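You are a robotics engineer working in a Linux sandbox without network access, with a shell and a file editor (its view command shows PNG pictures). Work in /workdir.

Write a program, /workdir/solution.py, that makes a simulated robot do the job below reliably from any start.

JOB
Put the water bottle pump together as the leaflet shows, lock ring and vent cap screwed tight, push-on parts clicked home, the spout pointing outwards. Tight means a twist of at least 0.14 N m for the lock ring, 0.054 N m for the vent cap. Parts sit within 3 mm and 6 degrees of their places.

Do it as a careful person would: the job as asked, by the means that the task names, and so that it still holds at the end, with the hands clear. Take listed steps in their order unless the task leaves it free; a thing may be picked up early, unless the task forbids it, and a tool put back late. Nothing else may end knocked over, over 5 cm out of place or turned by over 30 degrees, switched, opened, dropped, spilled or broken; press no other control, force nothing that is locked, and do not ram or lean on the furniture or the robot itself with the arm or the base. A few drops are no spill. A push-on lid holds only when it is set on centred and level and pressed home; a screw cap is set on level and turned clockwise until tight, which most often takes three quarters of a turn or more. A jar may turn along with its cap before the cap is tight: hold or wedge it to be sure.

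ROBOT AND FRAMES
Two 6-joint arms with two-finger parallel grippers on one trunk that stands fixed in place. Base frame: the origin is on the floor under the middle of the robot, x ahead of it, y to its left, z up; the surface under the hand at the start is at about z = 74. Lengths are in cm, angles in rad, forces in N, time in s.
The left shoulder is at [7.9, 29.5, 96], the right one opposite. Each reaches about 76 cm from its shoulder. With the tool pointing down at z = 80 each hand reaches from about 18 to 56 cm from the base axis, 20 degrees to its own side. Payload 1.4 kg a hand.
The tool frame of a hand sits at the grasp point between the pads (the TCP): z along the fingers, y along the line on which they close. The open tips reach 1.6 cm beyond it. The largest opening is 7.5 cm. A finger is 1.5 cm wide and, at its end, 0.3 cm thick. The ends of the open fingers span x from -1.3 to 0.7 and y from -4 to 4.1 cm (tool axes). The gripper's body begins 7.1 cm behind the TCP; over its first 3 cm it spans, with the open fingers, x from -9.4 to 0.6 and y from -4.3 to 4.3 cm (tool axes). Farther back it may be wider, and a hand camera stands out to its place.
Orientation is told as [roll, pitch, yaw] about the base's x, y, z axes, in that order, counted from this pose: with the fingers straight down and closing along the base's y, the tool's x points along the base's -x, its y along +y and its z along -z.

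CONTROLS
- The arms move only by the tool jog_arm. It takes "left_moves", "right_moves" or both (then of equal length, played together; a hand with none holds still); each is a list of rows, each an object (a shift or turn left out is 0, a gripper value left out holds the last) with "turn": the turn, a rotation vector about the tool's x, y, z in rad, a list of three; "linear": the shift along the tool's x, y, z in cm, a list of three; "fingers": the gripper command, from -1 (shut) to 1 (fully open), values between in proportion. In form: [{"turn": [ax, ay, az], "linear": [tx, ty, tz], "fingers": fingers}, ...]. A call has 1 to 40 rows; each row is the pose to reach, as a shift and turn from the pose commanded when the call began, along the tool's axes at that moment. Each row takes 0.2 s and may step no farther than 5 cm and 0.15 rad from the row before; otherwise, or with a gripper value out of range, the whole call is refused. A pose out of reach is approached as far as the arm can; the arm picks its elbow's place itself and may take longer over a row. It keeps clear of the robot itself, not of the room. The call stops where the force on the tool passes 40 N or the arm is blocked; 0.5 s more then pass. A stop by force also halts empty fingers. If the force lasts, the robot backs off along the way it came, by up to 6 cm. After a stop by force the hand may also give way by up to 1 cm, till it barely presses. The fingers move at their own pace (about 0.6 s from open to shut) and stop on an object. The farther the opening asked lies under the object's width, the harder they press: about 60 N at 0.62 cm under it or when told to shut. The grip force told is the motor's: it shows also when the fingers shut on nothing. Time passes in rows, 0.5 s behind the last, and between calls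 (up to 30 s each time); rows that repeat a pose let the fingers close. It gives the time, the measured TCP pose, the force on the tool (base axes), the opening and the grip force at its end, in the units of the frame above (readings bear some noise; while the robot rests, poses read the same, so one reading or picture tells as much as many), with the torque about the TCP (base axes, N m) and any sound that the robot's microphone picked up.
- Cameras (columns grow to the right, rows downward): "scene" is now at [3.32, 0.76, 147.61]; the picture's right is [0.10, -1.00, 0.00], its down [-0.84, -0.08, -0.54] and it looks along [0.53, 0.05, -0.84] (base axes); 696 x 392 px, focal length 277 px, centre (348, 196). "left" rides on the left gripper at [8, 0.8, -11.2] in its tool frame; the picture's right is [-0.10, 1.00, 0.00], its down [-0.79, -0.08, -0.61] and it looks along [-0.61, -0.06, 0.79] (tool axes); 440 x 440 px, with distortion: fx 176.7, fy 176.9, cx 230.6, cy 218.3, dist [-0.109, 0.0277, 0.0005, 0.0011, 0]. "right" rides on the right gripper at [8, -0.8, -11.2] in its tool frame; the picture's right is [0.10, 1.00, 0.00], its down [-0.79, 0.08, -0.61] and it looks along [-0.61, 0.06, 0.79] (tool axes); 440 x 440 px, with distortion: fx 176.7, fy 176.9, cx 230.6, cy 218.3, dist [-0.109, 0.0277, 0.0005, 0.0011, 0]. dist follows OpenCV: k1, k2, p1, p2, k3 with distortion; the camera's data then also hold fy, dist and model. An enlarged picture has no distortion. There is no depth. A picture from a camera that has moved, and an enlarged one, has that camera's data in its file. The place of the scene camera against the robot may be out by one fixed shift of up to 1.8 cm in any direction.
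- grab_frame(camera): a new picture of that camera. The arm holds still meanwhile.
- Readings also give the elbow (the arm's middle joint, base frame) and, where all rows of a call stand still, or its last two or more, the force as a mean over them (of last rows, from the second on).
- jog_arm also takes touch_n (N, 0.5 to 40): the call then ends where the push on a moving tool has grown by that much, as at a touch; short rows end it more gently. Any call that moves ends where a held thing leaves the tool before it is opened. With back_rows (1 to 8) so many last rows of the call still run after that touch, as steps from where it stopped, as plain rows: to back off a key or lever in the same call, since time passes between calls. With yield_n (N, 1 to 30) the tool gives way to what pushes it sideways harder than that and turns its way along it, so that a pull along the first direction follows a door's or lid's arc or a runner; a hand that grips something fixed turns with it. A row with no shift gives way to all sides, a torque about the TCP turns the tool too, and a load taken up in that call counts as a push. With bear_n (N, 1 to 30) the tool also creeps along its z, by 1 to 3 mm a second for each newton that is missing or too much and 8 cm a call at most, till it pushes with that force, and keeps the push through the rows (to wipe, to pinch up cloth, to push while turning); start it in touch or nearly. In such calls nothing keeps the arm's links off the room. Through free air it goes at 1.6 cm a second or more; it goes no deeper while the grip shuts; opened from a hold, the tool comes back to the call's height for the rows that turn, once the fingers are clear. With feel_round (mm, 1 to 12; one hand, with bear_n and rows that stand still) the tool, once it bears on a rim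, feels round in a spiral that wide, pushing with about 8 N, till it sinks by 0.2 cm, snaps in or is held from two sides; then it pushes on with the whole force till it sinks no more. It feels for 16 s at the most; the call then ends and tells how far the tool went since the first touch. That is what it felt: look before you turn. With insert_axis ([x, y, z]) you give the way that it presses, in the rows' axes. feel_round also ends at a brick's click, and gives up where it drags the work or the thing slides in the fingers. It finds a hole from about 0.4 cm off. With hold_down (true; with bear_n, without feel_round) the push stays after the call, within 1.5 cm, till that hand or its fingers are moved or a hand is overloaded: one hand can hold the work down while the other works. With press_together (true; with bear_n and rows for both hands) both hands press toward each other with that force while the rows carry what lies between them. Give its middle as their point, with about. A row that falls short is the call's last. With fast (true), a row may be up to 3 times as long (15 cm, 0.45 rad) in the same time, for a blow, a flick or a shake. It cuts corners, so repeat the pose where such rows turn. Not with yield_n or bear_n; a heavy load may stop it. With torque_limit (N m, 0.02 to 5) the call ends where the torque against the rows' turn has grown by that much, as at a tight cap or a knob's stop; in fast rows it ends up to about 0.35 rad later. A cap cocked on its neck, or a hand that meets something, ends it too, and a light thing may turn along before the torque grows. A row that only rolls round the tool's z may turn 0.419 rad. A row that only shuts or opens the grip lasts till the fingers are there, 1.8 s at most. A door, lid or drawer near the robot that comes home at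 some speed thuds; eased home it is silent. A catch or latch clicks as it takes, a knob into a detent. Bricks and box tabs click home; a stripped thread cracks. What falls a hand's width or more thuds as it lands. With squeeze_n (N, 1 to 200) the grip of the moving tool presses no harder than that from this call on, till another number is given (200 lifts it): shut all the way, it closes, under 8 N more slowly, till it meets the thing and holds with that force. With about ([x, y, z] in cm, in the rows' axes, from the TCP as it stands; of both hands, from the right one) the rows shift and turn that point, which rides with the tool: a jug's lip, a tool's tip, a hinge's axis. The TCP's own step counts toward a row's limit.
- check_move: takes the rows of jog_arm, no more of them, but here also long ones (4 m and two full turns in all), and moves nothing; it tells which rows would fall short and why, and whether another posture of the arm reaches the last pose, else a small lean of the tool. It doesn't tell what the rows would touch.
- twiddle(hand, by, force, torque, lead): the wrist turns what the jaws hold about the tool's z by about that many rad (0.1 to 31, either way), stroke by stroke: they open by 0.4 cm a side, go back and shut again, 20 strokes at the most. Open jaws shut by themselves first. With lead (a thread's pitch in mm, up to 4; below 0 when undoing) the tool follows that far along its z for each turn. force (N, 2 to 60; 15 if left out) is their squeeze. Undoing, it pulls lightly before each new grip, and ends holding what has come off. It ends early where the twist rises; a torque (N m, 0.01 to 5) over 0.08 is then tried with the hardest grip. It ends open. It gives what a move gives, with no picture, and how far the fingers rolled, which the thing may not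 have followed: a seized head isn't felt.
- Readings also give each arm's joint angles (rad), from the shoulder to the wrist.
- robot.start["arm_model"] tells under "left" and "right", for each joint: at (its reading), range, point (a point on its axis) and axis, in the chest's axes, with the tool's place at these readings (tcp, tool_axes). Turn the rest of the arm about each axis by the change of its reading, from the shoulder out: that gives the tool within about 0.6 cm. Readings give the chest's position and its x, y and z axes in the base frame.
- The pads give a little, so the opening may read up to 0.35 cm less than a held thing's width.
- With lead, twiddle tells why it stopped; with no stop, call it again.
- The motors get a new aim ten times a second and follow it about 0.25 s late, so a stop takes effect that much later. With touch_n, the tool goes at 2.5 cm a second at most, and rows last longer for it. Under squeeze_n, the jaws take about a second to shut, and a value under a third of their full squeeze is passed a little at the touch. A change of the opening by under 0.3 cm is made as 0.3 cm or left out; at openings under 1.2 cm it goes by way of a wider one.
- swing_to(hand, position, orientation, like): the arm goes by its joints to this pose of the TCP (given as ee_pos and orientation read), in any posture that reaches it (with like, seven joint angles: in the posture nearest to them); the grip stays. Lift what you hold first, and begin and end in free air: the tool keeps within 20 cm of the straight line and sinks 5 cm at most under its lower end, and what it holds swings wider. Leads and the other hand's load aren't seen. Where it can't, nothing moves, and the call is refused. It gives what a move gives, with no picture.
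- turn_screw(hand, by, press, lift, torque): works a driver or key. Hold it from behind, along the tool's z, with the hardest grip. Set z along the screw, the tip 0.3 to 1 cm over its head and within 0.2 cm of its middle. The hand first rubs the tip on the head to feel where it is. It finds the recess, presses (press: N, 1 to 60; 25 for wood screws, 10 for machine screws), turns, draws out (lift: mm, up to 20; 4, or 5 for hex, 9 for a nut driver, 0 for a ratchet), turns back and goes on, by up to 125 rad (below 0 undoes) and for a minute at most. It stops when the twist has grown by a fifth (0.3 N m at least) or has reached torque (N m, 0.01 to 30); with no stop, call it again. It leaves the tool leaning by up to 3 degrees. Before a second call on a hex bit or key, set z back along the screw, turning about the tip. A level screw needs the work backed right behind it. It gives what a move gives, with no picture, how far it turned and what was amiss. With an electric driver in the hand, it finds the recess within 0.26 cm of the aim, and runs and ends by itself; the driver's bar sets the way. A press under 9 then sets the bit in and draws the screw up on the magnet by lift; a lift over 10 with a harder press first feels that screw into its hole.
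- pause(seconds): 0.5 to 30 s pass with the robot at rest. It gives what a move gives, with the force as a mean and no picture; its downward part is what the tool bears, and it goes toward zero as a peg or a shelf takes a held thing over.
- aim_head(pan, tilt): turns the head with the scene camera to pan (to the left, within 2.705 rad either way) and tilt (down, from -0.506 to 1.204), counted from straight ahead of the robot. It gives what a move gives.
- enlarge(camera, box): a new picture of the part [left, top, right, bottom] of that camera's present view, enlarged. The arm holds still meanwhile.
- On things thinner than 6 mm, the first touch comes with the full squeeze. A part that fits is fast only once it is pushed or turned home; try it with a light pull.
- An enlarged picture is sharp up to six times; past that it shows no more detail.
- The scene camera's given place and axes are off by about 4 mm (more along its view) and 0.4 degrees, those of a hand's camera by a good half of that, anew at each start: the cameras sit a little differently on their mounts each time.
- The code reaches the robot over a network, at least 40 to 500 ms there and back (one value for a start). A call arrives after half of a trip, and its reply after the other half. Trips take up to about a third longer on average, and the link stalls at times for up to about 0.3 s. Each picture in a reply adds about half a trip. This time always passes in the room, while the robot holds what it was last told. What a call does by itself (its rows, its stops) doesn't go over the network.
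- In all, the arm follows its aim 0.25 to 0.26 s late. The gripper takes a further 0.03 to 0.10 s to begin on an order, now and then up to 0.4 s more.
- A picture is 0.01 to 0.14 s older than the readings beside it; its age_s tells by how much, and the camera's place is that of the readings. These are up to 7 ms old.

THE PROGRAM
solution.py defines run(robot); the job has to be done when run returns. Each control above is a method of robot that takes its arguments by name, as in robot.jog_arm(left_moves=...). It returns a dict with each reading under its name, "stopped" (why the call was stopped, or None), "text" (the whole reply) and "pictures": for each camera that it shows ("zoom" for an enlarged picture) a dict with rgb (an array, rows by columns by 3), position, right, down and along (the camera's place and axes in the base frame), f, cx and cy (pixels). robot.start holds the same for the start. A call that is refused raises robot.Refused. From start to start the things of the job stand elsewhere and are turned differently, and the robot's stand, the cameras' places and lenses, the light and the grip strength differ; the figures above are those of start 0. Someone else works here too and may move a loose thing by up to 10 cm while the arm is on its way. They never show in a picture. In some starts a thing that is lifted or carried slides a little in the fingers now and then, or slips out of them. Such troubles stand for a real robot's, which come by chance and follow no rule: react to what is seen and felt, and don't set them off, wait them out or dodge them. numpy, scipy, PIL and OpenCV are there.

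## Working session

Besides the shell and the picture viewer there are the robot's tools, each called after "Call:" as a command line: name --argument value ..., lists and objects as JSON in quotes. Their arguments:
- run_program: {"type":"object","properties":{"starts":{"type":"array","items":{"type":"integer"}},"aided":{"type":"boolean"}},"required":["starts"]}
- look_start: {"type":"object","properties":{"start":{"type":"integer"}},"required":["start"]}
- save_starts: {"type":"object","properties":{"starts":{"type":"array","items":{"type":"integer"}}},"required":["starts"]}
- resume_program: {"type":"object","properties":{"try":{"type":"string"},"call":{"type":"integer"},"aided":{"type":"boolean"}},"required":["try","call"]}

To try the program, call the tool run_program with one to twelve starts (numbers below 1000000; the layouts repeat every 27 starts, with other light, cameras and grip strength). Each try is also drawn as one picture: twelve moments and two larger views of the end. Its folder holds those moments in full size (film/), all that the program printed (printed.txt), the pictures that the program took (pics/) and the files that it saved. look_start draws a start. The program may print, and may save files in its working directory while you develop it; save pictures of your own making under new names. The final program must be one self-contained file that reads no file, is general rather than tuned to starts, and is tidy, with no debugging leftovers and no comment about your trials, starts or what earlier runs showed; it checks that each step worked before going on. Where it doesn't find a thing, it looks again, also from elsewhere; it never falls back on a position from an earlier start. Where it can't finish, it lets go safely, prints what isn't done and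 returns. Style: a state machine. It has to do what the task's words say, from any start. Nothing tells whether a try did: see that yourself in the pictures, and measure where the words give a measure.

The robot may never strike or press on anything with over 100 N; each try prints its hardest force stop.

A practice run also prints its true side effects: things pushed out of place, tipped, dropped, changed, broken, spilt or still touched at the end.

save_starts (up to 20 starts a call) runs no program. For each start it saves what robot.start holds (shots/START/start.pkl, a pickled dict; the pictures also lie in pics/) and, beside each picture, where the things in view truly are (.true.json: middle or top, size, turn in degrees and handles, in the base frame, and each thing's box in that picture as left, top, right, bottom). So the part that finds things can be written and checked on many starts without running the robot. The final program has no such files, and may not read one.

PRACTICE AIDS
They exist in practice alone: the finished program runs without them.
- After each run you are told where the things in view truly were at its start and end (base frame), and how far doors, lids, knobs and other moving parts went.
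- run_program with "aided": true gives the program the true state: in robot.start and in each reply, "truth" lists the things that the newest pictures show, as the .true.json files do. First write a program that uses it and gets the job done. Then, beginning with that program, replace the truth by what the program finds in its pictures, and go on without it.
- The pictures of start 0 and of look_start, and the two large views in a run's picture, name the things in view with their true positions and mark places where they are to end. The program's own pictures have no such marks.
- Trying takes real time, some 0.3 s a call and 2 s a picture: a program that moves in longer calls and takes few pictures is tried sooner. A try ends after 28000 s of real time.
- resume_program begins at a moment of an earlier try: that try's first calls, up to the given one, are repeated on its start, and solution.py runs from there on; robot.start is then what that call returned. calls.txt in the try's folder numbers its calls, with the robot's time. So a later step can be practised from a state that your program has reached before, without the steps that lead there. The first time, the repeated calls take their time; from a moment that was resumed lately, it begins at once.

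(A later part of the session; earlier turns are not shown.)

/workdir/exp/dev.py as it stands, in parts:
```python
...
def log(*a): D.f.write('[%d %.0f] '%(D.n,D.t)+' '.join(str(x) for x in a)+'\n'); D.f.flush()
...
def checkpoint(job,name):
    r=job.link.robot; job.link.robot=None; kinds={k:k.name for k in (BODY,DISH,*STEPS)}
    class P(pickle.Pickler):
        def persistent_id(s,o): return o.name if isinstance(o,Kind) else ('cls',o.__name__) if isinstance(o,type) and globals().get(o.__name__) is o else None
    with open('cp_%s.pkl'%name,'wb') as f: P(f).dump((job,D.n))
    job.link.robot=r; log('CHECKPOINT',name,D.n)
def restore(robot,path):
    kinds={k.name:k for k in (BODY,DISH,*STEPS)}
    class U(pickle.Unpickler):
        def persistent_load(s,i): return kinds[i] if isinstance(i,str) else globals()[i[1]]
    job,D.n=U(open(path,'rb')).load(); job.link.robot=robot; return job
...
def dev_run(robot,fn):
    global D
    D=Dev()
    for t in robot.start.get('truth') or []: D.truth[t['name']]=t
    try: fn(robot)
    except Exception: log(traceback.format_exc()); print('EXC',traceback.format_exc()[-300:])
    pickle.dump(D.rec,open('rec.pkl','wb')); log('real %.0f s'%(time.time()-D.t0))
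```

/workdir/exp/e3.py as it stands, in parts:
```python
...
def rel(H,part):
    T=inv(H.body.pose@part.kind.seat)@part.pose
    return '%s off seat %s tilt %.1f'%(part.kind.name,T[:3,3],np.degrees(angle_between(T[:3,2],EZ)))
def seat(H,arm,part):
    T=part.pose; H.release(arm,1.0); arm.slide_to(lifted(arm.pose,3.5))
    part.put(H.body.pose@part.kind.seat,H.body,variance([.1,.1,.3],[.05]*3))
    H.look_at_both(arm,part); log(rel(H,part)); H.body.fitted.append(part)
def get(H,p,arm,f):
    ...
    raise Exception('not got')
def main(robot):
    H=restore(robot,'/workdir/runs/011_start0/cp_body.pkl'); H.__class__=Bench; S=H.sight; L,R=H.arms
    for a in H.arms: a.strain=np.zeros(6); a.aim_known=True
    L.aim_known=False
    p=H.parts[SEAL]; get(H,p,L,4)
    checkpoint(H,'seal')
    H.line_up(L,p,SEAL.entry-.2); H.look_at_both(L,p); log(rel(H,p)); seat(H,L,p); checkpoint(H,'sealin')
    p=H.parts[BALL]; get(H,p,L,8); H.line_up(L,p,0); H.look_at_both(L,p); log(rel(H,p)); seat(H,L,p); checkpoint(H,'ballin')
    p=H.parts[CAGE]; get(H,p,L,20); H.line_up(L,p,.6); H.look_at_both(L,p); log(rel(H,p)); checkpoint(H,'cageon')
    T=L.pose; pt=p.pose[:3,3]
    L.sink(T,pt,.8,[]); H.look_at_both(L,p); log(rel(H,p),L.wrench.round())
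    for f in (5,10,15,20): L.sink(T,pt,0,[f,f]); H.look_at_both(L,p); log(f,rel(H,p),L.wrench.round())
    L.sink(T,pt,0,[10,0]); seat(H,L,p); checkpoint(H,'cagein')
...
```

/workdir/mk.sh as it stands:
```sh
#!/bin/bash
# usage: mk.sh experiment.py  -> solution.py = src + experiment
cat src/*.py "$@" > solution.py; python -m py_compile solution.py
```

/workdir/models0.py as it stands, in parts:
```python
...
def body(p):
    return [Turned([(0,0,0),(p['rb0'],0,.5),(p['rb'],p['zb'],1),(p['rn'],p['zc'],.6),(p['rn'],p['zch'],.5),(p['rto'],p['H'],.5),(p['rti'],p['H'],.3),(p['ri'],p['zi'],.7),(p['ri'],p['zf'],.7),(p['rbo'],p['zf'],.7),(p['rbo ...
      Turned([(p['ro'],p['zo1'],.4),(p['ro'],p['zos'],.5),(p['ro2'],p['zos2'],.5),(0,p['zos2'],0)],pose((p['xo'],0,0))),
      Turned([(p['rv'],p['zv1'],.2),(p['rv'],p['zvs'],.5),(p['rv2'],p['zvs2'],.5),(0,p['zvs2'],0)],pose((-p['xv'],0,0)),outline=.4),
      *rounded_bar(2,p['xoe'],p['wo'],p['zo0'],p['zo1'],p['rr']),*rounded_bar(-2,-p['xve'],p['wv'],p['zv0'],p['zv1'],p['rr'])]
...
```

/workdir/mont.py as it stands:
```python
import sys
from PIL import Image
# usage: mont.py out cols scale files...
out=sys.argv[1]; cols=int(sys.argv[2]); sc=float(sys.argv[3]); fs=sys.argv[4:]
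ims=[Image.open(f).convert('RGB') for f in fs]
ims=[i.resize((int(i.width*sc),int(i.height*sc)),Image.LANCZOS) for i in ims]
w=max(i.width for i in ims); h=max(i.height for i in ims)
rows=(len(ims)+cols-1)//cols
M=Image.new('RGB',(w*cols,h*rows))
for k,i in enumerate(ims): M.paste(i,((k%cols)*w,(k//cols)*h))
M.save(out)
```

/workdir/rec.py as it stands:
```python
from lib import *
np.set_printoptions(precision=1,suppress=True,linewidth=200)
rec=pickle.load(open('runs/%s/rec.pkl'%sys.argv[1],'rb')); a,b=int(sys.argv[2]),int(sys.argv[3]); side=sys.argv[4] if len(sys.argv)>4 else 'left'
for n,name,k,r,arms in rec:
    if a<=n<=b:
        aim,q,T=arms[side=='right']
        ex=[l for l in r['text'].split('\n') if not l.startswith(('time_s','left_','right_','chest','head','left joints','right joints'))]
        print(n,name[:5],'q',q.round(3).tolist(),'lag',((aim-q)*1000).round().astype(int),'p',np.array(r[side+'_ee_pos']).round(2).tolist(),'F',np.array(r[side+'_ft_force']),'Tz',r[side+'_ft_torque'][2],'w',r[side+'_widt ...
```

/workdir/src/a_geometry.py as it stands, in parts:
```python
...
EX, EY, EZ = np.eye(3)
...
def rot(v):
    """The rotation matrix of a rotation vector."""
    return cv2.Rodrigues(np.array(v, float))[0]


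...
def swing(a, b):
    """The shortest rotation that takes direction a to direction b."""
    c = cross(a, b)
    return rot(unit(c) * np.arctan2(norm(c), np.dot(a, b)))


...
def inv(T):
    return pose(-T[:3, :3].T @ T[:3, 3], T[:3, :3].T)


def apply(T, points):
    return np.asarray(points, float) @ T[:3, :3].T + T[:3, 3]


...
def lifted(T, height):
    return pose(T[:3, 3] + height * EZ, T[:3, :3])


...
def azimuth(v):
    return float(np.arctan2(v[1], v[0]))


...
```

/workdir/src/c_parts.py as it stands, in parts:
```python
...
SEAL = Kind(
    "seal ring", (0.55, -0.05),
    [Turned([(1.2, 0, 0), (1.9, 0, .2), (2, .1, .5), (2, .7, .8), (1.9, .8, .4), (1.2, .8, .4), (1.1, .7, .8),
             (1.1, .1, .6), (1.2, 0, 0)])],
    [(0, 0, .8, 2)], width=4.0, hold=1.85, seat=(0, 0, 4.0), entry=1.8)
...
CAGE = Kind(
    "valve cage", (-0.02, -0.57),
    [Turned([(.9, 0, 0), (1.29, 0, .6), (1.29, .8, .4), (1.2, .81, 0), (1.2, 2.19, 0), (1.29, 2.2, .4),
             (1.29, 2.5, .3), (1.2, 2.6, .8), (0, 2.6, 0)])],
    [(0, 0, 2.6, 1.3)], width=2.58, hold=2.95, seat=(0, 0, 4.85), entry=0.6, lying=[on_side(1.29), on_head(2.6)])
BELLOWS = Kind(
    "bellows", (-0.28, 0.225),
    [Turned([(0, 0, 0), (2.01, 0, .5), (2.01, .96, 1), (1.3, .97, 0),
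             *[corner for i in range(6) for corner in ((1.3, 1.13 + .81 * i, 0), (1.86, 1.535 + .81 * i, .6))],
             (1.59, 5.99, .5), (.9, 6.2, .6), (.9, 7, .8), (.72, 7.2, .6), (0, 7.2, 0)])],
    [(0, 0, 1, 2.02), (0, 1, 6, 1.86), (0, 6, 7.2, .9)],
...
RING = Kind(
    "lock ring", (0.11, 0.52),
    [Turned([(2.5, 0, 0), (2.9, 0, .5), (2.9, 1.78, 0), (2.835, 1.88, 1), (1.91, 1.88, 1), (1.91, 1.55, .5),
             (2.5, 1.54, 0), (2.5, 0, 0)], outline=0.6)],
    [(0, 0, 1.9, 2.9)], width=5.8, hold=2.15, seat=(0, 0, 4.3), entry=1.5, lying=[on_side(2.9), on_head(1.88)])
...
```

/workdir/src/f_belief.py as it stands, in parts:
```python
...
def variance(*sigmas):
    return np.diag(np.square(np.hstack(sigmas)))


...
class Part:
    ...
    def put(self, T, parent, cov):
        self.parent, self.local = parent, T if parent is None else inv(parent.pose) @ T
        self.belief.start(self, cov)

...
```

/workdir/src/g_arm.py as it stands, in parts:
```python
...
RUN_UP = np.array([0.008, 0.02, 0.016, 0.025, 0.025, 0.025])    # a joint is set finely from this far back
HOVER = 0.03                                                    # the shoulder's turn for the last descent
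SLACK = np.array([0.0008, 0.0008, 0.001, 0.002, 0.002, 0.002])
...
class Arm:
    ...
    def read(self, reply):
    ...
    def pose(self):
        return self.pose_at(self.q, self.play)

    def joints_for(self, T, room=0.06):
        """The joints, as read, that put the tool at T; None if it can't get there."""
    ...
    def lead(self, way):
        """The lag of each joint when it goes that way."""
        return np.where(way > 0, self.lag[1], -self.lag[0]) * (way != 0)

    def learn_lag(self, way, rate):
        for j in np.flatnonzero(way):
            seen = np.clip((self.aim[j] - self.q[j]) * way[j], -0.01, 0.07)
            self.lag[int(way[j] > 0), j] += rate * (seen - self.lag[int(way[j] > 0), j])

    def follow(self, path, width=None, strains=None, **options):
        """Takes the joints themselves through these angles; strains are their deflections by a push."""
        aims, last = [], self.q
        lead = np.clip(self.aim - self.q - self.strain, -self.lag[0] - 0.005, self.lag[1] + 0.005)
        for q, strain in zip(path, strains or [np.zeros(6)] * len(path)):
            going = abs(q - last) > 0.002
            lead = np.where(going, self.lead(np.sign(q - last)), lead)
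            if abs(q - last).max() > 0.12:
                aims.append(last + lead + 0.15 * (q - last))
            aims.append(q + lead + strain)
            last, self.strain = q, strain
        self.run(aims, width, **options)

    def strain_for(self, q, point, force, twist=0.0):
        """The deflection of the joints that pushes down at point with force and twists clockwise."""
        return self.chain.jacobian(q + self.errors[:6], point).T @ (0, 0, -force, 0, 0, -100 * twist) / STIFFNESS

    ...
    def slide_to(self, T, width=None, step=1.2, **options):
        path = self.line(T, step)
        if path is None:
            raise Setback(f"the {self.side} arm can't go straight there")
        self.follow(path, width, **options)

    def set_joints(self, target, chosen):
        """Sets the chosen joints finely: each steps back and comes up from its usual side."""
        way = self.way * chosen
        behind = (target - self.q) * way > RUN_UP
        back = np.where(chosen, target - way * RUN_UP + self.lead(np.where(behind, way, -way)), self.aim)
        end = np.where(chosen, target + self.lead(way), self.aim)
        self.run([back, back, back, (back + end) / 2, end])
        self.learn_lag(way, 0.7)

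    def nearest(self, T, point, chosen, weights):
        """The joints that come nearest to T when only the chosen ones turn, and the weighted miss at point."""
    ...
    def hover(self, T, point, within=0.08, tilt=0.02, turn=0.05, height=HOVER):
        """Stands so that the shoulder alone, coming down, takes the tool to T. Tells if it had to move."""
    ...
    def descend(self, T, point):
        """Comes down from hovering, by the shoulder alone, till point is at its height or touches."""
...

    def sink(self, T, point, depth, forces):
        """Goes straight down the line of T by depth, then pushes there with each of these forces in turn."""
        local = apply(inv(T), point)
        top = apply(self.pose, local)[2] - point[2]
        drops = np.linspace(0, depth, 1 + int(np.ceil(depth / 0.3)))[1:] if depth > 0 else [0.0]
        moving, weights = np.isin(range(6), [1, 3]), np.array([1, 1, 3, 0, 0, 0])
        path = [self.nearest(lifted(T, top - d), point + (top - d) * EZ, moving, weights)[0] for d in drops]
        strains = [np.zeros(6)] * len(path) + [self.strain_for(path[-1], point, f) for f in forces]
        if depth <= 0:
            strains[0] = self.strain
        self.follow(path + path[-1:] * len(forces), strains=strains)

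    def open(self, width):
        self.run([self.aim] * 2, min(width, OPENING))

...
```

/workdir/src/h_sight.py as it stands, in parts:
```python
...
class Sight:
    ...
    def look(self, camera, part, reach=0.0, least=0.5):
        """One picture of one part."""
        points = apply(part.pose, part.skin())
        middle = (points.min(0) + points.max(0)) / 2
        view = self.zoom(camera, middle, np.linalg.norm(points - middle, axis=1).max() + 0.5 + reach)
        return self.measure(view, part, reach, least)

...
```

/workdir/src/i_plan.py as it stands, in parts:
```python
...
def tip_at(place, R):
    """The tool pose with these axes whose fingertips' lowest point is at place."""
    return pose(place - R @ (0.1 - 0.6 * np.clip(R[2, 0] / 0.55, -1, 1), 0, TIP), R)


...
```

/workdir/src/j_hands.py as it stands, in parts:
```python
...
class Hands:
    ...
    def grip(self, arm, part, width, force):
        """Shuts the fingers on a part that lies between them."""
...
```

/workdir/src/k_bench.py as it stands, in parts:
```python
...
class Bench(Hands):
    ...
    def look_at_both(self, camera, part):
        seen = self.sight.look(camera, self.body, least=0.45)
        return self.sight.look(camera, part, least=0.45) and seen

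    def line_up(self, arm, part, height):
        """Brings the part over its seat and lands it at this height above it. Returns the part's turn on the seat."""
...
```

```bash
cd /workdir && python - <<'E'
s=open('/workdir/src/g_arm.py').read()
s=s.replace('''        self.run([back, back, back, (back + end) / 2, end])
        self.learn_lag(way, 0.7)
''','''        self.run([back, back, back, (back + end) / 2, end, end, end, end - way * EASE])
        self.learn_lag(end, way)
''')
old=s[s.index('    def learn_lag'):s.index('    def follow')]
new='''    def learn_lag(self, aim, way):
        for j in np.flatnonzero(way):
            seen = np.clip((aim[j] - self.q[j]) * way[j], -0.01, 0.07)
            self.lag[int(way[j] > 0), j] += 0.6 * (seen - self.lag[int(way[j] > 0), j])

'''
s=s.replace(old,new)
s=s.replace('''HOVER = 0.03 ''','''EASE = np.array([0.003, 0, 0.008, 0.017, 0.009, 0.008])         # and then its aim is eased off, so that it stays
HOVER = 0.03 ''')
old=s[s.index('    def sink(self'):s.index('    def open(self')]
new='''    def sink(self, T, point, depth):
        """Goes straight down the line of T by depth, by the shoulder and the wrist alone."""
        top = apply(self.pose @ inv(T), point)[2] - point[2]
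        moving, weights = np.isin(range(6), [1, 3]), np.array([1, 1, 3, 0, 0, 0])
        heights = top - np.linspace(0, depth, 1 + int(np.ceil(depth / 0.3)))[1:]
        self.follow([self.nearest(lifted(T, h), point + h * EZ, moving, weights)[0] for h in heights])

    def push(self, point, force):
        """Pushes straight down at point, from where it is, and eases off again."""
        rest = self.q + self.lead(self.way) * (0, 1, 0, 0.5, 0, 0)
        strain = self.strain_for(self.q, point, force)
        self.run([rest + share * strain for share in (0.2, 0.4, 0.6, 0.8, 0.9, 1, 1, 1)])
        reached = self.pose
        self.run([self.q + share * strain for share in (0.7, 0.35, 0)])
        return reached

'''
s=s.replace(old,new)
open('/workdir/src/g_arm.py','w').write(s)
E
python - <<'E'
s=open('/workdir/exp/e3.py').read()
open('/workdir/exp/common.py','w').write(s[:s.index('def main')])
E
cat > exp/e4.py <<'E'
def press(H,arm,part,forces):
    R=arm.pose[:3,:3]; R=swing(R[:,2],-EZ)@R
    def tool(): 
        top=apply(part.pose,part.kind.height*EZ); return tip_at(top,R),top
    arm.slide_to(lifted(tool()[0],1.6),0.5)
    H.sight.look(arm,H.body); arm.hover(*tool(),within=.15); arm.descend(*tool())
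    for f in forces:
        z=arm.pose[2,3]; r=arm.push(tool()[1],f); log('push',f,'%.2f %.2f'%(r[2,3]-z,arm.pose[2,3]-z))
    arm.slide_to(lifted(arm.pose,3),4); H.look_at_both(arm,part); log(rel(H,part))
def main(robot):
    H=restore(robot,'/workdir/runs/013_start0/cp_cageon.pkl'); S=H.sight; L,R=H.arms
    H.parts[SEAL].local=SEAL.seat.copy()
    p=H.parts[CAGE]; L.sink(L.pose,p.pose[:3,3],.8); seat(H,L,p); press(H,L,p,(20,30)); checkpoint(H,'cagein')
    p=H.parts[BELLOWS]; get(H,p,L,10); H.line_up(L,p,2.3); H.look_at_both(L,p); log(rel(H,p)); checkpoint(H,'belon')
    T=L.pose; pt=p.pose[:3,3]
    for d in (1.2,1.3): L.sink(T,pt,d); H.look_at_both(L,p); log(rel(H,p),L.wrench.round())
    seat(H,L,p); checkpoint(H,'belin')
    p=H.parts[RING]; get(H,p,L,20); H.line_up(L,p,6.4); H.look_at_both(L,p); log(rel(H,p)); checkpoint(H,'ringon')
def run(robot): dev_run(robot,main)
E
./mk.sh exp/dev.py exp/common.py exp/e4.py; cat > last.sh <<'E'
#!/bin/bash
# usage: last.sh [pattern-to-drop] : log of the newest run
d=$(ls -dt runs/*/ | head -1); echo $d; grep -Ev "${1:-park }" $d/log.txt | cut -c1-${2:-170}
E
chmod +x last.sh
```

```text
(no output)
```

Call:
resume_program --try "013_start0" --call 195

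```text
start 0: the program ran to its end; ended at 370 s after 110 calls; force stops 0; side effects: pump ring is still touched; picture: runs/014_start0/film.png
truly, at the start (base frame, cm): pump body middle [49.0, 1.4, 76.9], turned -98.0 degrees; seal ring middle [57.8, -2.6, 74.4], turned -31.0 degrees; valve ball middle [46.4, 17.2, 75.2], turned -120.0 degrees; bellows middle [34.6, 19.7, 77.6], turned 105.0 degrees; valve cage middle [47.1, 29.6, 75.3], turned 165.0 degrees; lock ring middle [50.5, -13.4, 74.9], turned 114.0 degrees; vent cap middle [42.8, -12.9, 74.8], turned 132.0 degrees; riser pipe middle [41.4, -2.6, 74.8], turned 158.0 degrees; spout middle [34.4, 1.0, 74.8], turned 129.0 degrees; press top middle [51.0, -25.9, 75.0], turned -49.0 degrees; new lamp disc middle [37.0, -50.0, 74.9], turned -90.0 degrees; small dish middle [46.4, 17.2, 74.5], turned -120.0 degrees; frosted lens middle [47.0, -47.0, 74.8], turned -90.0 degrees; spot lamp base middle [44.0, -65.0, 76.9], turned -90.0 degrees; reflector middle [55.0, -53.0, 75.2], turned -90.0 degrees; burnt lamp disc middle [33.0, -75.0, 74.9], turned -90.0 degrees
truly, at the end (base frame, cm): pump body middle [38.5, 10.6, 76.9], turned -161.0 degrees; seal ring middle [38.7, 10.6, 78.4], turned -134.0 degrees; valve ball middle [38.7, 10.7, 79.8], turned -95.0 degrees; bellows middle [38.7, 10.7, 82.4], turned 63.0 degrees; lock ring middle [38.7, 10.6, 85.5], turned 150.0 degrees; vent cap middle [42.8, -12.9, 74.8], turned 132.0 degrees; riser pipe middle [41.4, -2.6, 74.8], turned 158.0 degrees; spout middle [34.4, 1.0, 74.8], turned 129.0 degrees; press top middle [51.0, -25.9, 75.0], turned -49.0 degrees; small dish middle [46.4, 17.2, 74.5], turned -120.0 degrees; new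 lamp disc middle [37.0, -50.0, 74.9], turned -90.0 degrees; frosted lens middle [47.0, -47.0, 74.8], turned -90.0 degrees; leaflet middle [72.5, 0.3, 87.3], turned -88.0 degrees; reflector middle [55.0, -53.0, 75.2], turned -90.0 degrees; spot lamp base middle [44.0, -65.0, 76.9], turned -90.0 degrees
```

```bash
cd /workdir && ./last.sh "park |pump body 0"
```

```text
runs/014_start0/
[200 232]   fit#2 l valve cage 0.70 343 [ 0.11 -0.06  0.11] [-0.2  0.3  0. ]
[200 232] valve cage off seat [-0.07  0.07  0.15] tilt 0.4
[205 241]   hover l 3 calls; miss [0.01 0.03 0.  ] [ 0.   0.4 -0.1] up 29 lag [ 5 26  1 -9 10  8]
[207 243]   descend [-0.04 -0.07 -0.06 -0.11 -0.36  0.25] F [ -2.   3.   3.  -3.   8. -11.]
[209 246] push 20 -0.45 -0.06
[210 248]    REPLY jog_arm None heard: snap
[211 250] push 30 -0.84 -0.14
[214 251]   fit#5 l valve cage 0.67 278 [-0.02  0.01 -0.17] [-0.1 -0.   0. ]
[214 251] valve cage off seat [-0.05  0.04  0.1 ] tilt 0.4
[214 251] CHECKPOINT cagein 214
[214 251] fetch bellows left 
[214 251] take bellows left 0.00 
[216 254]   fit#6 l bellows 0.68 464 [-0.08  0.02  0.1 ] [-0.   0.2  0.3]
[219 260]   hover l 2 calls; miss [ 0.23  0.06 -0.15] [-0.6 -0.6  0.4] up 29 lag [ 3 24  6 -9 14 10]
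[220 260]   fit#7 l bellows 0.72 577 [-0.08 -0.06  0.11] [-0.1  0.2  0. ]
[223 267]   hover l 3 calls; miss [ 0.03  0.04 -0.01] [-0.6 -0.1  0.4] up 29 lag [  3  22   6 -11  12   7]
[224 268]   descend [-0.08 -0.02 -0.06  0.56  0.27 -0.4 ] F [-1.  0.  3. -4.  8. -2.]
[226 272] line_up left bellows 
[229 275]   fit#9 l bellows 0.84 470 [ 0.38 -0.23  0.29] [-0.4 -0.5 -0. ]
[234 285]   hover l 4 calls; miss [0.02 0.07 0.01] [-0.   0.4 -0.1] up 27 lag [ 4 25 -1 -8  8  5]
[236 285]   fit#11 l bellows 0.80 496 [-0.32  0.2  -0.22] [0.2 0.  0. ]
[238 285]   fit#13 s bellows 0.73 223 [ 0.07 -0.09  0.15] [ 0.3 -0.5  0. ]
[240 291]   hover l 2 calls; miss [0.01 0.05 0.01] [0.2 0.2 0.2] up 27 lag [ 6 25 -2 -7 10  9]
[242 291]   fit#15 l bellows 0.82 486 [-0.09  0.04  0.08] [0.1 0.1 0. ]
[242 291]   hover l 0 calls; miss [-0.02  0.08  0.02] [0.2 0.1 0. ] up 29 lag [ 6 25 -2 -7 10  9]
[243 292]   descend [-0.   -0.11 -0.1  -0.24 -0.25 -0.08] F [-2.  2.  1. -1.  4. -4.]
[245 292]   fit#17 l bellows 0.83 487 [-0.07  0.03  0.06] [0.1 0.2 0. ]
[245 292] bellows off seat [0.05 0.09 2.22] tilt 0.3
[245 292] CHECKPOINT belon 245
[248 294]   fit#19 l bellows 0.82 491 [-0.01  0.04 -0.03] [ 0.1  0.  -0. ]
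[248 294] bellows off seat [-0.07  0.22  1.23] tilt 0.1 [-1.  2.  2.  0. 14. -6.]
[251 296]   fit#21 l bellows 0.82 450 [-0.03  0.02  0.  ] [ 0. -0. -0.]
[251 296] bellows off seat [0.01 0.09 0.03] tilt 1.1 [ -4.   4.   2.   3.  16. -10.]
[255 298]   fit#23 l bellows 0.76 556 [ 0.07 -0.05  0.07] [ 0.   0.1 -0. ]
[255 298] bellows off seat [-0.03  0.05  0.1 ] tilt 0.2
[255 298] CHECKPOINT belin 255
[255 298] fetch lock ring left 
[255 298] move lock ring  
[255 298] take lock ring left 0.60 
[257 304]   fit#24 l lock ring 0.78 392 [0.11 0.32 0.11] [-0.1  0.2 -0.9]
[259 308]   hover l 1 calls; miss [ 0.19  0.07 -0.03] [-0.1 -0.1 -0.3] up 21 lag [  4  30 -27  -7  15   9]
[260 308]   fit#25 l lock ring 0.75 557 [-0.2  -0.02  0.03] [ 0.1  0.4 -0. ]
[262 312]   hover l 2 calls; miss [ 0.13 -0.02 -0.04] [ 0.2 -0.4 -0.4] up 24 lag [  6  29 -15  -8  14   6]
[264 314]   descend [-0.29 -0.03 -0.21  0.04  0.52  0.3 ] F [-8.  9.  3.  1.  5. -6.]
[266 318] put_down left left 0.60 
[268 321]   fit#26 l lock ring 0.76 524 [0.18 0.07 0.1 ] [-0.3 -0.6  0.2]
[270 325]   hover l 1 calls; miss [-0.09  0.04  0.06] [-0.3  0.  -0.1] up 29 lag [  4  20 -16 -13  11  11]
[271 326]   descend [ 0.24 -0.02  0.1   0.31 -0.38  0.  ] F [ -6.   1.   7. -10.  16. -14.]
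[273 328] fetch lock ring left 
[273 328] take lock ring left 0.00 
[275 331]   fit#27 l lock ring 0.79 388 [ 0.05 -0.05  0.13] [0.  0.3 0. ]
[277 334]   hover l 1 calls; miss [ 0.03  0.   -0.02] [-0.3 -0.6  0.1] up 29 lag [ 6 27 10 -6 14 12]
[278 334]   fit#28 l lock ring 0.75 551 [ 0.01 -0.02  0.01] [-0.1  0.4 -0. ]
[278 334]   hover l 0 calls; miss [ 0.04 -0.01 -0.02] [-0.3 -0.5  0. ] up 28 lag [ 6 27 10 -6 14 12]
[279 335]   descend [-0.   -0.    0.03  0.32  0.51  0.02] F [ 1.  1.  4. -8.  6. -8.]
[281 339] line_up left lock ring 
[284 342]   fit#30 l lock ring 0.79 534 [ 0.16 -0.06  0.15] [-0.  0.  0.]
[291 357]   hover l 6 calls; miss [ 0.03  0.05 -0.  ] [-0.   0.1  0.3] up 24 lag [  4  17   0 -16  10   9]
[293 357]   fit#32 l lock ring 0.78 541 [-0.12  0.05  0.03] [0.3 0.1 0. ]
[295 357]   fit#34 s lock ring 0.76 156 [-0.01 -0.07 -0.08] [ 0.  -1.1  0.1]
[300 368]   hover l 5 calls; miss [-0.02  0.02  0.01] [-0.2  0.7  0.1] up 30 lag [ 4 24 -3 -7  8  7]
[302 368]   fit#36 l lock ring 0.79 543 [-0.06  0.02  0.03] [-0.   0.4  0. ]
[302 368]   hover l 0 calls; miss [-0.05  0.01  0.02] [-0.3  0.6  0.1] up 31 lag [ 4 24 -3 -7  8  7]
[303 370]   descend [ 0.02 -0.03 -0.02  0.25 -0.47 -0.15] F [-4.  3.  1. -3.  4. -7.]
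[305 370]   fit#38 l lock ring 0.75 541 [-0.03  0.02 -0.06] [-0.1  0.1 -0. ]
[305 370] lock ring off seat [0.02 0.01 6.33] tilt 0.4
[305 370] CHECKPOINT ringon 305
[305 370] real 67 s
```

```bash
cd /workdir && python rec.py 014_start0 207 211 | cut -c1-200; cat > exp/e5.py <<'E'
def press(H,arm,part,forces,w=.5,dx=0,up=1.6):
    R=arm.pose[:3,:3]; R=swing(R[:,2],-EZ)@R
    def tool(): 
        top=apply(part.pose,part.kind.height*EZ); return tip_at(top+dx*R[:,0],R),top
    arm.slide_to(lifted(tool()[0],up),w)
    H.sight.look(arm,H.body); arm.hover(*tool(),within=.1,height=.045); arm.descend(*tool())
    for f in forces:
        z=arm.pose[2,3]; r=arm.push(tool()[1],f); log('push',f,'%.2f %.2f'%(r[2,3]-z,arm.pose[2,3]-z))
    arm.slide_to(lifted(arm.pose,3)); arm.open(4); H.look_at_both(arm,part); log(rel(H,part))
def main(robot):
    H=restore(robot,'/workdir/runs/013_start0/cp_sealin.pkl'); S=H.sight; L,R=H.arms
    H.parts[SEAL].local=SEAL.seat.copy()
    press(H,L,H.parts[SEAL],(15,25,33),2.3,.3,2.2)
def run(robot): dev_run(robot,main)
E
./mk.sh exp/dev.py exp/common.py exp/e5.py
```

```text
207 jog_a q [0.578, 0.623, 1.582, 0.849, 1.583, -0.08] lag [ 4 31  0 -8 11  7] p [38.51, 9.49, 83.41] F [-2.1  3.1  2.9] Tz -0.11 w 0.53 0.0
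208 jog_a q [0.579, 0.635, 1.585, 0.841, 1.578, -0.081] lag [ -1 102  45 -87  -7   1] p [38.41, 9.44, 82.92] F [-0.7  0.1 19.4] Tz -0.03 w 0.53 0.6
209 jog_a q [0.575, 0.627, 1.579, 0.852, 1.581, -0.082] lag [  3   7   6 -11  -3   1] p [38.53, 9.57, 83.33] F [ 1.6 -1.3  3.9] Tz -0.01 w 0.53 0.2
210 jog_a q [0.575, 0.645, 1.59, 0.836, 1.577, -0.08] lag [   0  139   61 -122  -11   -2] p [38.32, 9.63, 82.44] F [-1.2  0.4 28.8] Tz 0.01 w 0.53 0.0 heard: snap
211 jog_a q [0.574, 0.631, 1.581, 0.849, 1.581, -0.082] lag [  1  14   9 -13  -4   1] p [38.54, 9.63, 83.17] F [-0.9 -0.8  4. ] Tz -0.02 w 0.53 0.1
```

Call:
resume_program --try "013_start0" --call 127

```text
start 0: the program ran to its end; ended at 178 s after 14 calls; force stops 0; side effects: none; picture: runs/015_start0/film.png
truly, at the start (base frame, cm): pump body middle [49.0, 1.4, 76.9], turned -98.0 degrees; seal ring middle [57.8, -2.6, 74.4], turned -31.0 degrees; valve ball middle [46.4, 17.2, 75.2], turned -120.0 degrees; bellows middle [34.6, 19.7, 77.6], turned 105.0 degrees; valve cage middle [47.1, 29.6, 75.3], turned 165.0 degrees; lock ring middle [50.5, -13.4, 74.9], turned 114.0 degrees; vent cap middle [42.8, -12.9, 74.8], turned 132.0 degrees; riser pipe middle [41.4, -2.6, 74.8], turned 158.0 degrees; spout middle [34.4, 1.0, 74.8], turned 129.0 degrees; press top middle [51.0, -25.9, 75.0], turned -49.0 degrees; new lamp disc middle [37.0, -50.0, 74.9], turned -90.0 degrees; small dish middle [46.4, 17.2, 74.5], turned -120.0 degrees; frosted lens middle [47.0, -47.0, 74.8], turned -90.0 degrees; spot lamp base middle [44.0, -65.0, 76.9], turned -90.0 degrees; reflector middle [55.0, -53.0, 75.2], turned -90.0 degrees; burnt lamp disc middle [33.0, -75.0, 74.9], turned -90.0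 degrees
truly, at the end (base frame, cm): pump body middle [38.4, 10.8, 76.9], turned -161.0 degrees; seal ring middle [38.6, 10.9, 78.4], turned -134.0 degrees; valve ball middle [46.4, 17.2, 75.2], turned -120.0 degrees; bellows middle [34.6, 19.7, 77.6], turned 105.0 degrees; valve cage middle [47.1, 29.6, 75.3], turned 165.0 degrees; lock ring middle [50.5, -13.4, 74.9], turned 114.0 degrees; vent cap middle [42.8, -12.9, 74.8], turned 132.0 degrees; riser pipe middle [41.4, -2.6, 74.8], turned 158.0 degrees; spout middle [34.4, 1.0, 74.8], turned 129.0 degrees; press top middle [51.0, -25.9, 75.0], turned -49.0 degrees; small dish middle [46.4, 17.2, 74.5], turned -120.0 degrees; new lamp disc middle [37.0, -50.0, 74.9], turned -90.0 degrees; frosted lens middle [47.0, -47.0, 74.8], turned -90.0 degrees; leaflet middle [72.5, 0.3, 87.3], turned -88.0 degrees; reflector middle [55.0, -53.0, 75.2], turned -90.0 degrees; spot lamp base middle [44.0, -65.0, 76.9], turned -90.0 degrees
```

```bash
cd /workdir && ./last.sh "park |pump body 0"; python rec.py 015_start0 130 150 | cut -c1-200
```

```text
runs/015_start0/
[130 165]   hover l 1 calls; miss [-0.02  0.07  0.03] [-0.2  0.  -0.1] up 47 lag [  6  29   9 -12  10   9]
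[131 166]   descend [ 0.05 -0.11 -0.03  0.14 -0.14  0.06] F [-0.  1.  4. -2. 16. -7.]
[133 169] push 15 -0.28 0.05
[135 172] push 25 -0.50 -0.00
[137 176] push 33 -1.00 -0.07
[141 178]   fit#3 l seal ring 0.58 313 [ 0.11 -0.08 -0.08] [-1.3 -1.   0. ]
[141 178] seal ring off seat [-0.02  0.04 -0.  ] tilt 1.0
[141 178] real 8 s
130 jog_a q [0.577, 0.621, 1.634, 0.762, 1.586, -0.053] lag [  6  29   9 -12  10   9] p [38.8, 9.29, 82.25] F [-0.6  0.6  3. ] Tz -0.1 w 2.2 0.1
131 jog_a q [0.577, 0.667, 1.635, 0.759, 1.586, -0.053] lag [ 6 29  8 -9 11  9] p [38.24, 9.64, 80.53] F [-0.5  0.7  4.1] Tz -0.07 w 2.2 0.1
132 jog_a q [0.576, 0.673, 1.638, 0.753, 1.583, -0.054] lag [  1  88  31 -67  -4   1] p [38.2, 9.65, 80.24] F [-2.7  2.4 17.1] Tz 0.0 w 2.2 0.0
133 jog_a q [0.575, 0.666, 1.633, 0.762, 1.584, -0.055] lag [ 1  7  5 -9 -1  1] p [38.27, 9.67, 80.6] F [ 1.6 -0.8  4. ] Tz 0.01 w 2.2 0.3
134 jog_a q [0.575, 0.678, 1.637, 0.751, 1.581, -0.053] lag [   0  125   53 -103   -7   -2] p [38.21, 9.66, 80.07] F [-2.2  1.9 26.8] Tz 0.02 w 2.2 0.1
135 jog_a q [0.573, 0.666, 1.635, 0.761, 1.583, -0.055] lag [  2  12   2 -10  -3   2] p [38.29, 9.75, 80.58] F [-0.6 -0.4  4.1] Tz 0.02 w 2.2 0.3
136 jog_a q [0.574, 0.693, 1.637, 0.75, 1.581, -0.053] lag [  -1  144   72 -134   -8   -3] p [38.03, 9.79, 79.53] F [-3.5  1.7 31.7] Tz 0.03 w 2.2 0.1
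137 jog_a q [0.573, 0.67, 1.632, 0.764, 1.583, -0.055] lag [  1  23   5 -14  -2   2] p [38.26, 9.74, 80.5] F [-4.9  2.   5.7] Tz 0.02 w 2.2 0.3
138 jog_a q [0.576, 0.62, 1.599, 0.851, 1.586, -0.057] lag [ 10 -30 -23  34  22   6] p [38.01, 9.83, 83.18] F [ 0.1  0.7 -4.6] Tz 0.02 w 2.2 0.0
139 jog_a q [0.579, 0.621, 1.595, 0.863, 1.591, -0.054] lag [  7 -31 -19  22  17   3] p [37.86, 9.9, 83.27] F [ 1.1  0.5 -4. ] Tz -0.04 w 4.03 0.1
```

```bash
cd /workdir && python - <<'E'
s=open('/workdir/src/g_arm.py').read()
s=s.replace('''    def open(self, width):''','''    def circle(self, T, point, angles):
        """The joints for tool pose T turned clockwise, by each of these angles, about the vertical through point."""
        path = [self.joints_for(pose(point, rot(-a * EZ)) @ pose(-point) @ T, room=0.04) for a in angles]
        return path[:next((i for i, q in enumerate(path) if q is None), len(path))]

    def open(self, width):''')
open('/workdir/src/g_arm.py','w').write(s)
E
cat > exp/e6.py <<'E'
def state(H,L,p,tag):
    H.look_at_both(L,p); log(tag,rel(H,p),'yaw %.1f'%np.degrees(azimuth(H.body.pose[:3,0])),H.body.pose[:3,3],'q5 %.2f'%L.q[5],L.wrench.round())
def main(robot):
    H=restore(robot,'/workdir/runs/014_start0/cp_ringon.pkl'); S=H.sight; L,R=H.arms
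    p=H.parts[RING]
    for d in (1.2,1.2,1.2,1.0,.8):
        T=lifted(H.body.pose@RING.seat,3); T=pose(T[:3,3],p.pose[:3,:3])
        L.sink(T@inv(p.local),T[:3,3],d); state(H,L,p,'sink')
    checkpoint(H,'ringdown')
    for k in range(4):
        pt=(H.body.pose@RING.seat)[:3,3]; T=L.pose; f=(5,8,12,12)[k]
        path=L.circle(T,pt,np.arange(1,30)*.1); path=[q for q in path if q[5]<1.6]
        for i in range(0,len(path),5):
            seg=path[i:i+5]; L.follow(seg,strains=[L.strain_for(q,pt,f) for q in seg])
            log('  turn',((L.aim-L.q-L.strain)*1000).round(),'q5 %.2f'%L.q[5],'z %.2f'%L.pose[2,3],L.wrench.round())
        L.follow([L.q]*2); state(H,L,p,'stroke')
        T=p.pose; L.open(7.5); L.load=None; p.put(T,H.body,variance([.1,.1,.2],[.03]*3)); state(H,L,p,'open')
        pt=(H.body.pose@RING.seat)[:3,3]; T=pose(p.pose[:3,3]+2.15*EZ,L.pose[:3,:3]); path=[q for q in L.circle(T,pt,-np.arange(1,34)*.1) if q[5]>-1.3]
        L.follow(path); state(H,L,p,'back'); H.grip(L,p,5.8,20); checkpoint(H,'stroke%d'%k)
def run(robot): dev_run(robot,main)
E
./mk.sh exp/dev.py exp/common.py exp/e6.py
```

```text
(no output)
```

Call:
resume_program --try "014_start0" --call 305

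```text
start 0: the program ran to its end; ended at 470 s after 78 calls; force stops 0; side effects: pump ring is still touched; picture: runs/016_start0/film.png
truly, at the start (base frame, cm): pump body middle [49.0, 1.4, 76.9], turned -98.0 degrees; seal ring middle [57.8, -2.6, 74.4], turned -31.0 degrees; valve ball middle [46.4, 17.2, 75.2], turned -120.0 degrees; bellows middle [34.6, 19.7, 77.6], turned 105.0 degrees; valve cage middle [47.1, 29.6, 75.3], turned 165.0 degrees; lock ring middle [50.5, -13.4, 74.9], turned 114.0 degrees; vent cap middle [42.8, -12.9, 74.8], turned 132.0 degrees; riser pipe middle [41.4, -2.6, 74.8], turned 158.0 degrees; spout middle [34.4, 1.0, 74.8], turned 129.0 degrees; press top middle [51.0, -25.9, 75.0], turned -49.0 degrees; new lamp disc middle [37.0, -50.0, 74.9], turned -90.0 degrees; small dish middle [46.4, 17.2, 74.5], turned -120.0 degrees; frosted lens middle [47.0, -47.0, 74.8], turned -90.0 degrees; spot lamp base middle [44.0, -65.0, 76.9], turned -90.0 degrees; reflector middle [55.0, -53.0, 75.2], turned -90.0 degrees; burnt lamp disc middle [33.0, -75.0, 74.9], turned -90.0 degrees
truly, at the end (base frame, cm): pump body middle [37.4, 11.0, 76.9], turned 138.0 degrees; seal ring middle [37.5, 11.0, 78.4], turned 133.0 degrees; valve ball middle [37.5, 10.9, 79.8], turned -161.0 degrees; bellows middle [37.8, 10.8, 82.5], turned -135.0 degrees; valve cage middle [37.5, 10.9, 80.1], turned 66.0 degrees; lock ring middle [37.9, 10.6, 83.7], turned -97.0 degrees; vent cap middle [42.8, -12.9, 74.8], turned 132.0 degrees; riser pipe middle [41.4, -2.6, 74.8], turned 158.0 degrees; spout middle [34.4, 1.0, 74.8], turned 129.0 degrees; press top middle [51.0, -25.9, 75.0], turned -49.0 degrees; small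 dish middle [46.4, 17.2, 74.5], turned -120.0 degrees; new lamp disc middle [37.0, -50.0, 74.9], turned -90.0 degrees; frosted lens middle [47.0, -47.0, 74.8], turned -90.0 degrees; leaflet middle [72.5, 0.3, 87.3], turned -88.0 degrees; reflector middle [55.0, -53.0, 75.2], turned -90.0 degrees; spot lamp base middle [44.0, -65.0, 76.9], turned -90.0 degrees
```

```bash
cd /workdir && ./last.sh "park |fit#"
```

```text
runs/016_start0/
[308 372] sink lock ring off seat [-0.    0.03  5.15] tilt 0.7 yaw -160.7 [37.11 10.74 73.99] q5 0.09 [-2.  3.  1.  2. 14. -7.]
[311 373] sink lock ring off seat [-0.03  0.1   4.93] tilt 4.3 yaw -160.7 [37.11 10.74 73.99] q5 0.09 [-4.  3.  6.  6. 19. -8.]
[314 375] sink lock ring off seat [-0.08  0.01  4.69] tilt 4.7 yaw -160.7 [37.11 10.75 73.99] q5 0.09 [-8.  6.  6.  6.  2. -3.]
[317 377] sink lock ring off seat [-0.02 -0.13  4.39] tilt 5.2 yaw -160.7 [37.11 10.75 73.99] q5 0.09 [-4.  2.  6. -1.  3. -1.]
[320 378] sink lock ring off seat [ 0.03 -0.09  4.39] tilt 5.2 yaw -160.7 [37.11 10.75 73.99] q5 0.09 [-4.  3.  5. -9.  5. -3.]
[320 378] CHECKPOINT ringdown 320
[321 381]   turn [  5. -27.  14. -28.  16. -37.] q5 -0.33 z 84.72 [ 8. -4.  6.  8. 18. 14.]
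[322 382]   turn [  5. -28.  15. -33.  15. -39.] q5 -0.78 z 84.73 [ 6. -5.  5. 10. 24. 12.]
[323 384]   turn [  8. -29.  13. -29.  10. -38.] q5 -1.26 z 84.69 [ 6. -4.  4.  6. 10. 10.]
[324 386]   turn [ -3. -27.  11. -28. -16. -40.] q5 -1.76 z 84.65 [ 5. -5.  4. 10.  5. 16.]
[325 387]   turn [ -8. -24.   5. -17. -12. -39.] q5 -1.97 z 84.66 [ 5. -5.  4. 11. 13. 17.]
[328 388] stroke lock ring off seat [-0.19  0.26  4.44] tilt 5.8 yaw -160.5 [37.09 10.76 73.99] q5 -1.98 [ 4. -4. -1. 11.  1.  4.]
[331 390] open lock ring off seat [-0.19  0.26  4.44] tilt 5.8 yaw -160.4 [37.08 10.76 73.99] q5 -1.98 [ 4. -3. -1. 12.  1.  4.]
[334 397] back lock ring off seat [-0.19  0.26  4.44] tilt 5.8 yaw -164.6 [37.1  10.51 73.99] q5 1.07 [ 9. -4. -0. 15.  7. -5.]
[335 400] CHECKPOINT stroke0 335
[336 402]   turn [ 12.  20. -20.  36.  16. -39.] q5 0.66 z 84.30 [ -6.   4.   6. -11.   3.  11.]
[337 404]   turn [  8.  17. -20.  35.  18. -20.] q5 0.20 z 84.21 [ -6.   3.   6. -10.  -7.  15.]
[338 406]   turn [ 11. -38.  10. -18.  12. -37.] q5 -0.23 z 84.32 [ 8. -4.  5.  0. 13.  9.]
[339 407]   turn [ 11. -37.   6. -13.  20. -36.] q5 -0.68 z 84.26 [  5.  -3.   6. -10.  -1.  13.]
[340 409]   turn [  7. -39.   6. -18.  16. -40.] q5 -1.15 z 84.23 [ 7. -4.  5.  5. 18. 18.]
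[341 410]   turn [  7. -39.   8. -26.  -9. -45.] q5 -1.53 z 84.18 [ 6. -4.  4.  8.  6. 14.]
[344 411] stroke lock ring off seat [0.34 0.36 4.64] tilt 21.0 yaw -165.6 [37.06 10.57 73.99] q5 -1.55 [ 7. -4. -0. 15.  5.  0.]
[347 413] open lock ring off seat [0.37 0.3  4.61] tilt 20.6 yaw -166.1 [37.05 10.58 73.99] q5 -1.55 [ 5. -4. -2. 15.  7.  4.]
[350 421] back lock ring off seat [0.46 0.35 4.48] tilt 21.2 yaw -166.3 [37.04 10.57 74.  ] q5 1.46 [  8.  -4.  -1.  17.   4. -10.]
[351 424] CHECKPOINT stroke1 351
[352 425]   turn [ 10.  15. -21.  35.  10. -44.] q5 1.04 z 84.38 [ -6.   3.   9. -11.   6.  18.]
[353 428]   turn [  8.  12. -20.  46.  10. -30.] q5 0.57 z 84.26 [-6.  5.  8. -6.  0. 15.]
[354 429]   turn [  6.  10. -21.  37.  22. -42.] q5 0.15 z 84.22 [-6.  4. 10.  2.  4. 14.]
[355 431]   turn [  7. -42.   5. -11.  25. -39.] q5 -0.29 z 84.36 [ 7. -4.  9.  2. 16. 18.]
[356 432]   turn [  5. -43.   3. -17.  31. -45.] q5 -0.73 z 84.31 [ 5. -5.  9. 13. 11. 18.]
[357 434]   turn [  5. -43.   2. -25.  33. -43.] q5 -1.11 z 84.29 [ 6. -4.  8. 16. 16. 16.]
[360 435] stroke lock ring off seat [-0.45 -0.44  4.59] tilt 23.8 yaw -163.1 [36.21 11.07 74.  ] q5 -1.12 [ 5. -4.  0.  4. 20.  3.]
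[363 436] open lock ring off seat [-0.45 -0.45  4.64] tilt 23.7 yaw -162.1 [36.2  11.07 74.  ] q5 -1.12 [ 6. -3. -1.  2. 16.  5.]
[366 444] back lock ring off seat [-0.41 -0.38  4.52] tilt 23.1 yaw -162.6 [36.24 11.02 74.  ] q5 1.91 [ 8. -2. -1. 13.  7. -5.]
[367 447] CHECKPOINT stroke2 367
[368 449]   turn [  6.  12. -23.  36.  10. -42.] q5 1.17 z 84.33 [-5.  2.  8.  1.  1. 11.]
[369 451]   turn [  7.   6. -17.  32.   6. -32.] q5 0.69 z 84.27 [-6.  3.  9. -5. -1. 17.]
[370 453]   turn [  8.   2. -17.  32.  12. -39.] q5 0.25 z 84.21 [ -7.   4.   8. -20. -13.  15.]
[371 454]   turn [  7. -44.  -1. -13.  20. -41.] q5 -0.19 z 84.31 [ 6. -5.  6. -1. 18. 13.]
[372 456]   turn [  6. -46.   1.  -9.  28. -46.] q5 -0.64 z 84.25 [ 6. -4.  5.  0. 14. 16.]
[373 457]   turn [  7. -46.   0.  30.  33. -31.] q5 -0.75 z 84.27 [ 7. -6.  5. -3. 18. 11.]
[376 458] stroke lock ring off seat [0.2  0.44 4.54] tilt 19.4 yaw -157.6 [35.87 10.96 74.  ] q5 -0.76 [  3.  -2.  -0. -17.  -6.   6.]
[379 460] open lock ring off seat [0.19 0.45 4.56] tilt 19.3 yaw -157.7 [35.88 10.95 74.  ] q5 -0.76 [  3.  -1.  -3. -18.  -5.   7.]
[382 467] back lock ring off seat [0.22 0.52 4.47] tilt 19.9 yaw -158.0 [35.87 10.98 74.  ] q5 1.90 [ 8. -2. -0. -4. 17. -4.]
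[383 470] CHECKPOINT stroke3 383
[383 470] real 94 s
```

```bash
cd /workdir && grep "fit#" runs/016_start0/log.txt | head -14 | cut -c1-120; python mont.py tmp/m.png 4 1.5 runs/016_start0/ov/{001,002,004,006,008,009,010,018}.png
```

```text
[307 372]   fit#1 l pump body 0.70 428 [ 0.05 -0.05 -0.08] [-0.2 -0.4 -0. ]
[308 372]   fit#2 l lock ring 0.76 543 [ 0.06 -0.02  0.06] [-0.2 -0.1 -0. ]
[310 373]   fit#3 l pump body 0.68 444 [ 0.03 -0.07 -0.1 ] [-0.3 -0.5 -0.1]
[311 373]   fit#4 l lock ring 0.77 535 [-0.05  0.04  0.05] [ 2.   3.2 -0.3]
[313 375]   fit#5 l pump body 0.69 427 [ 0.02  0.   -0.09] [-0.6 -0.3 -0. ]
[314 375]   fit#6 l lock ring 0.27 500 [-0.2   0.07  0.1 ] [3.  6.5 1.4]
[316 377]   fit#7 l pump body 0.71 389 [ 0.15  0.06 -0.11] [-0.3 -0.4  0. ]
[317 377]   fit#8 l lock ring 0.22 402 [-0.05  0.03 -0.11] [ 1.3 -0.5 -0.4]
[319 378]   fit#9 l pump body 0.70 388 [ 0.06 -0.04 -0.11] [-0.3 -0.3 -0.1]
[320 378]   fit#10 l lock ring 0.23 426 [-0.09  0.04  0.  ] [ 0.1 -0.1 -0. ]
[327 388]   fit#11 l pump body 0.50 376 [-0.35 -0.17 -0.04] [-0.2  0.3  1.1]
[328 388]   fit#12 l lock ring 0.22 361 [-0.05  0.03 -0.33] [-1.6 -2.5 -2.4]
[330 390]   fit#13 l pump body 0.51 369 [-0.08 -0.04 -0.04] [-0.2  0.2  2.7]
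[331 390]   fit#14 l lock ring 0.24 450 [0.1  0.2  0.08] [-1.6 -1.5 -0.3]
```

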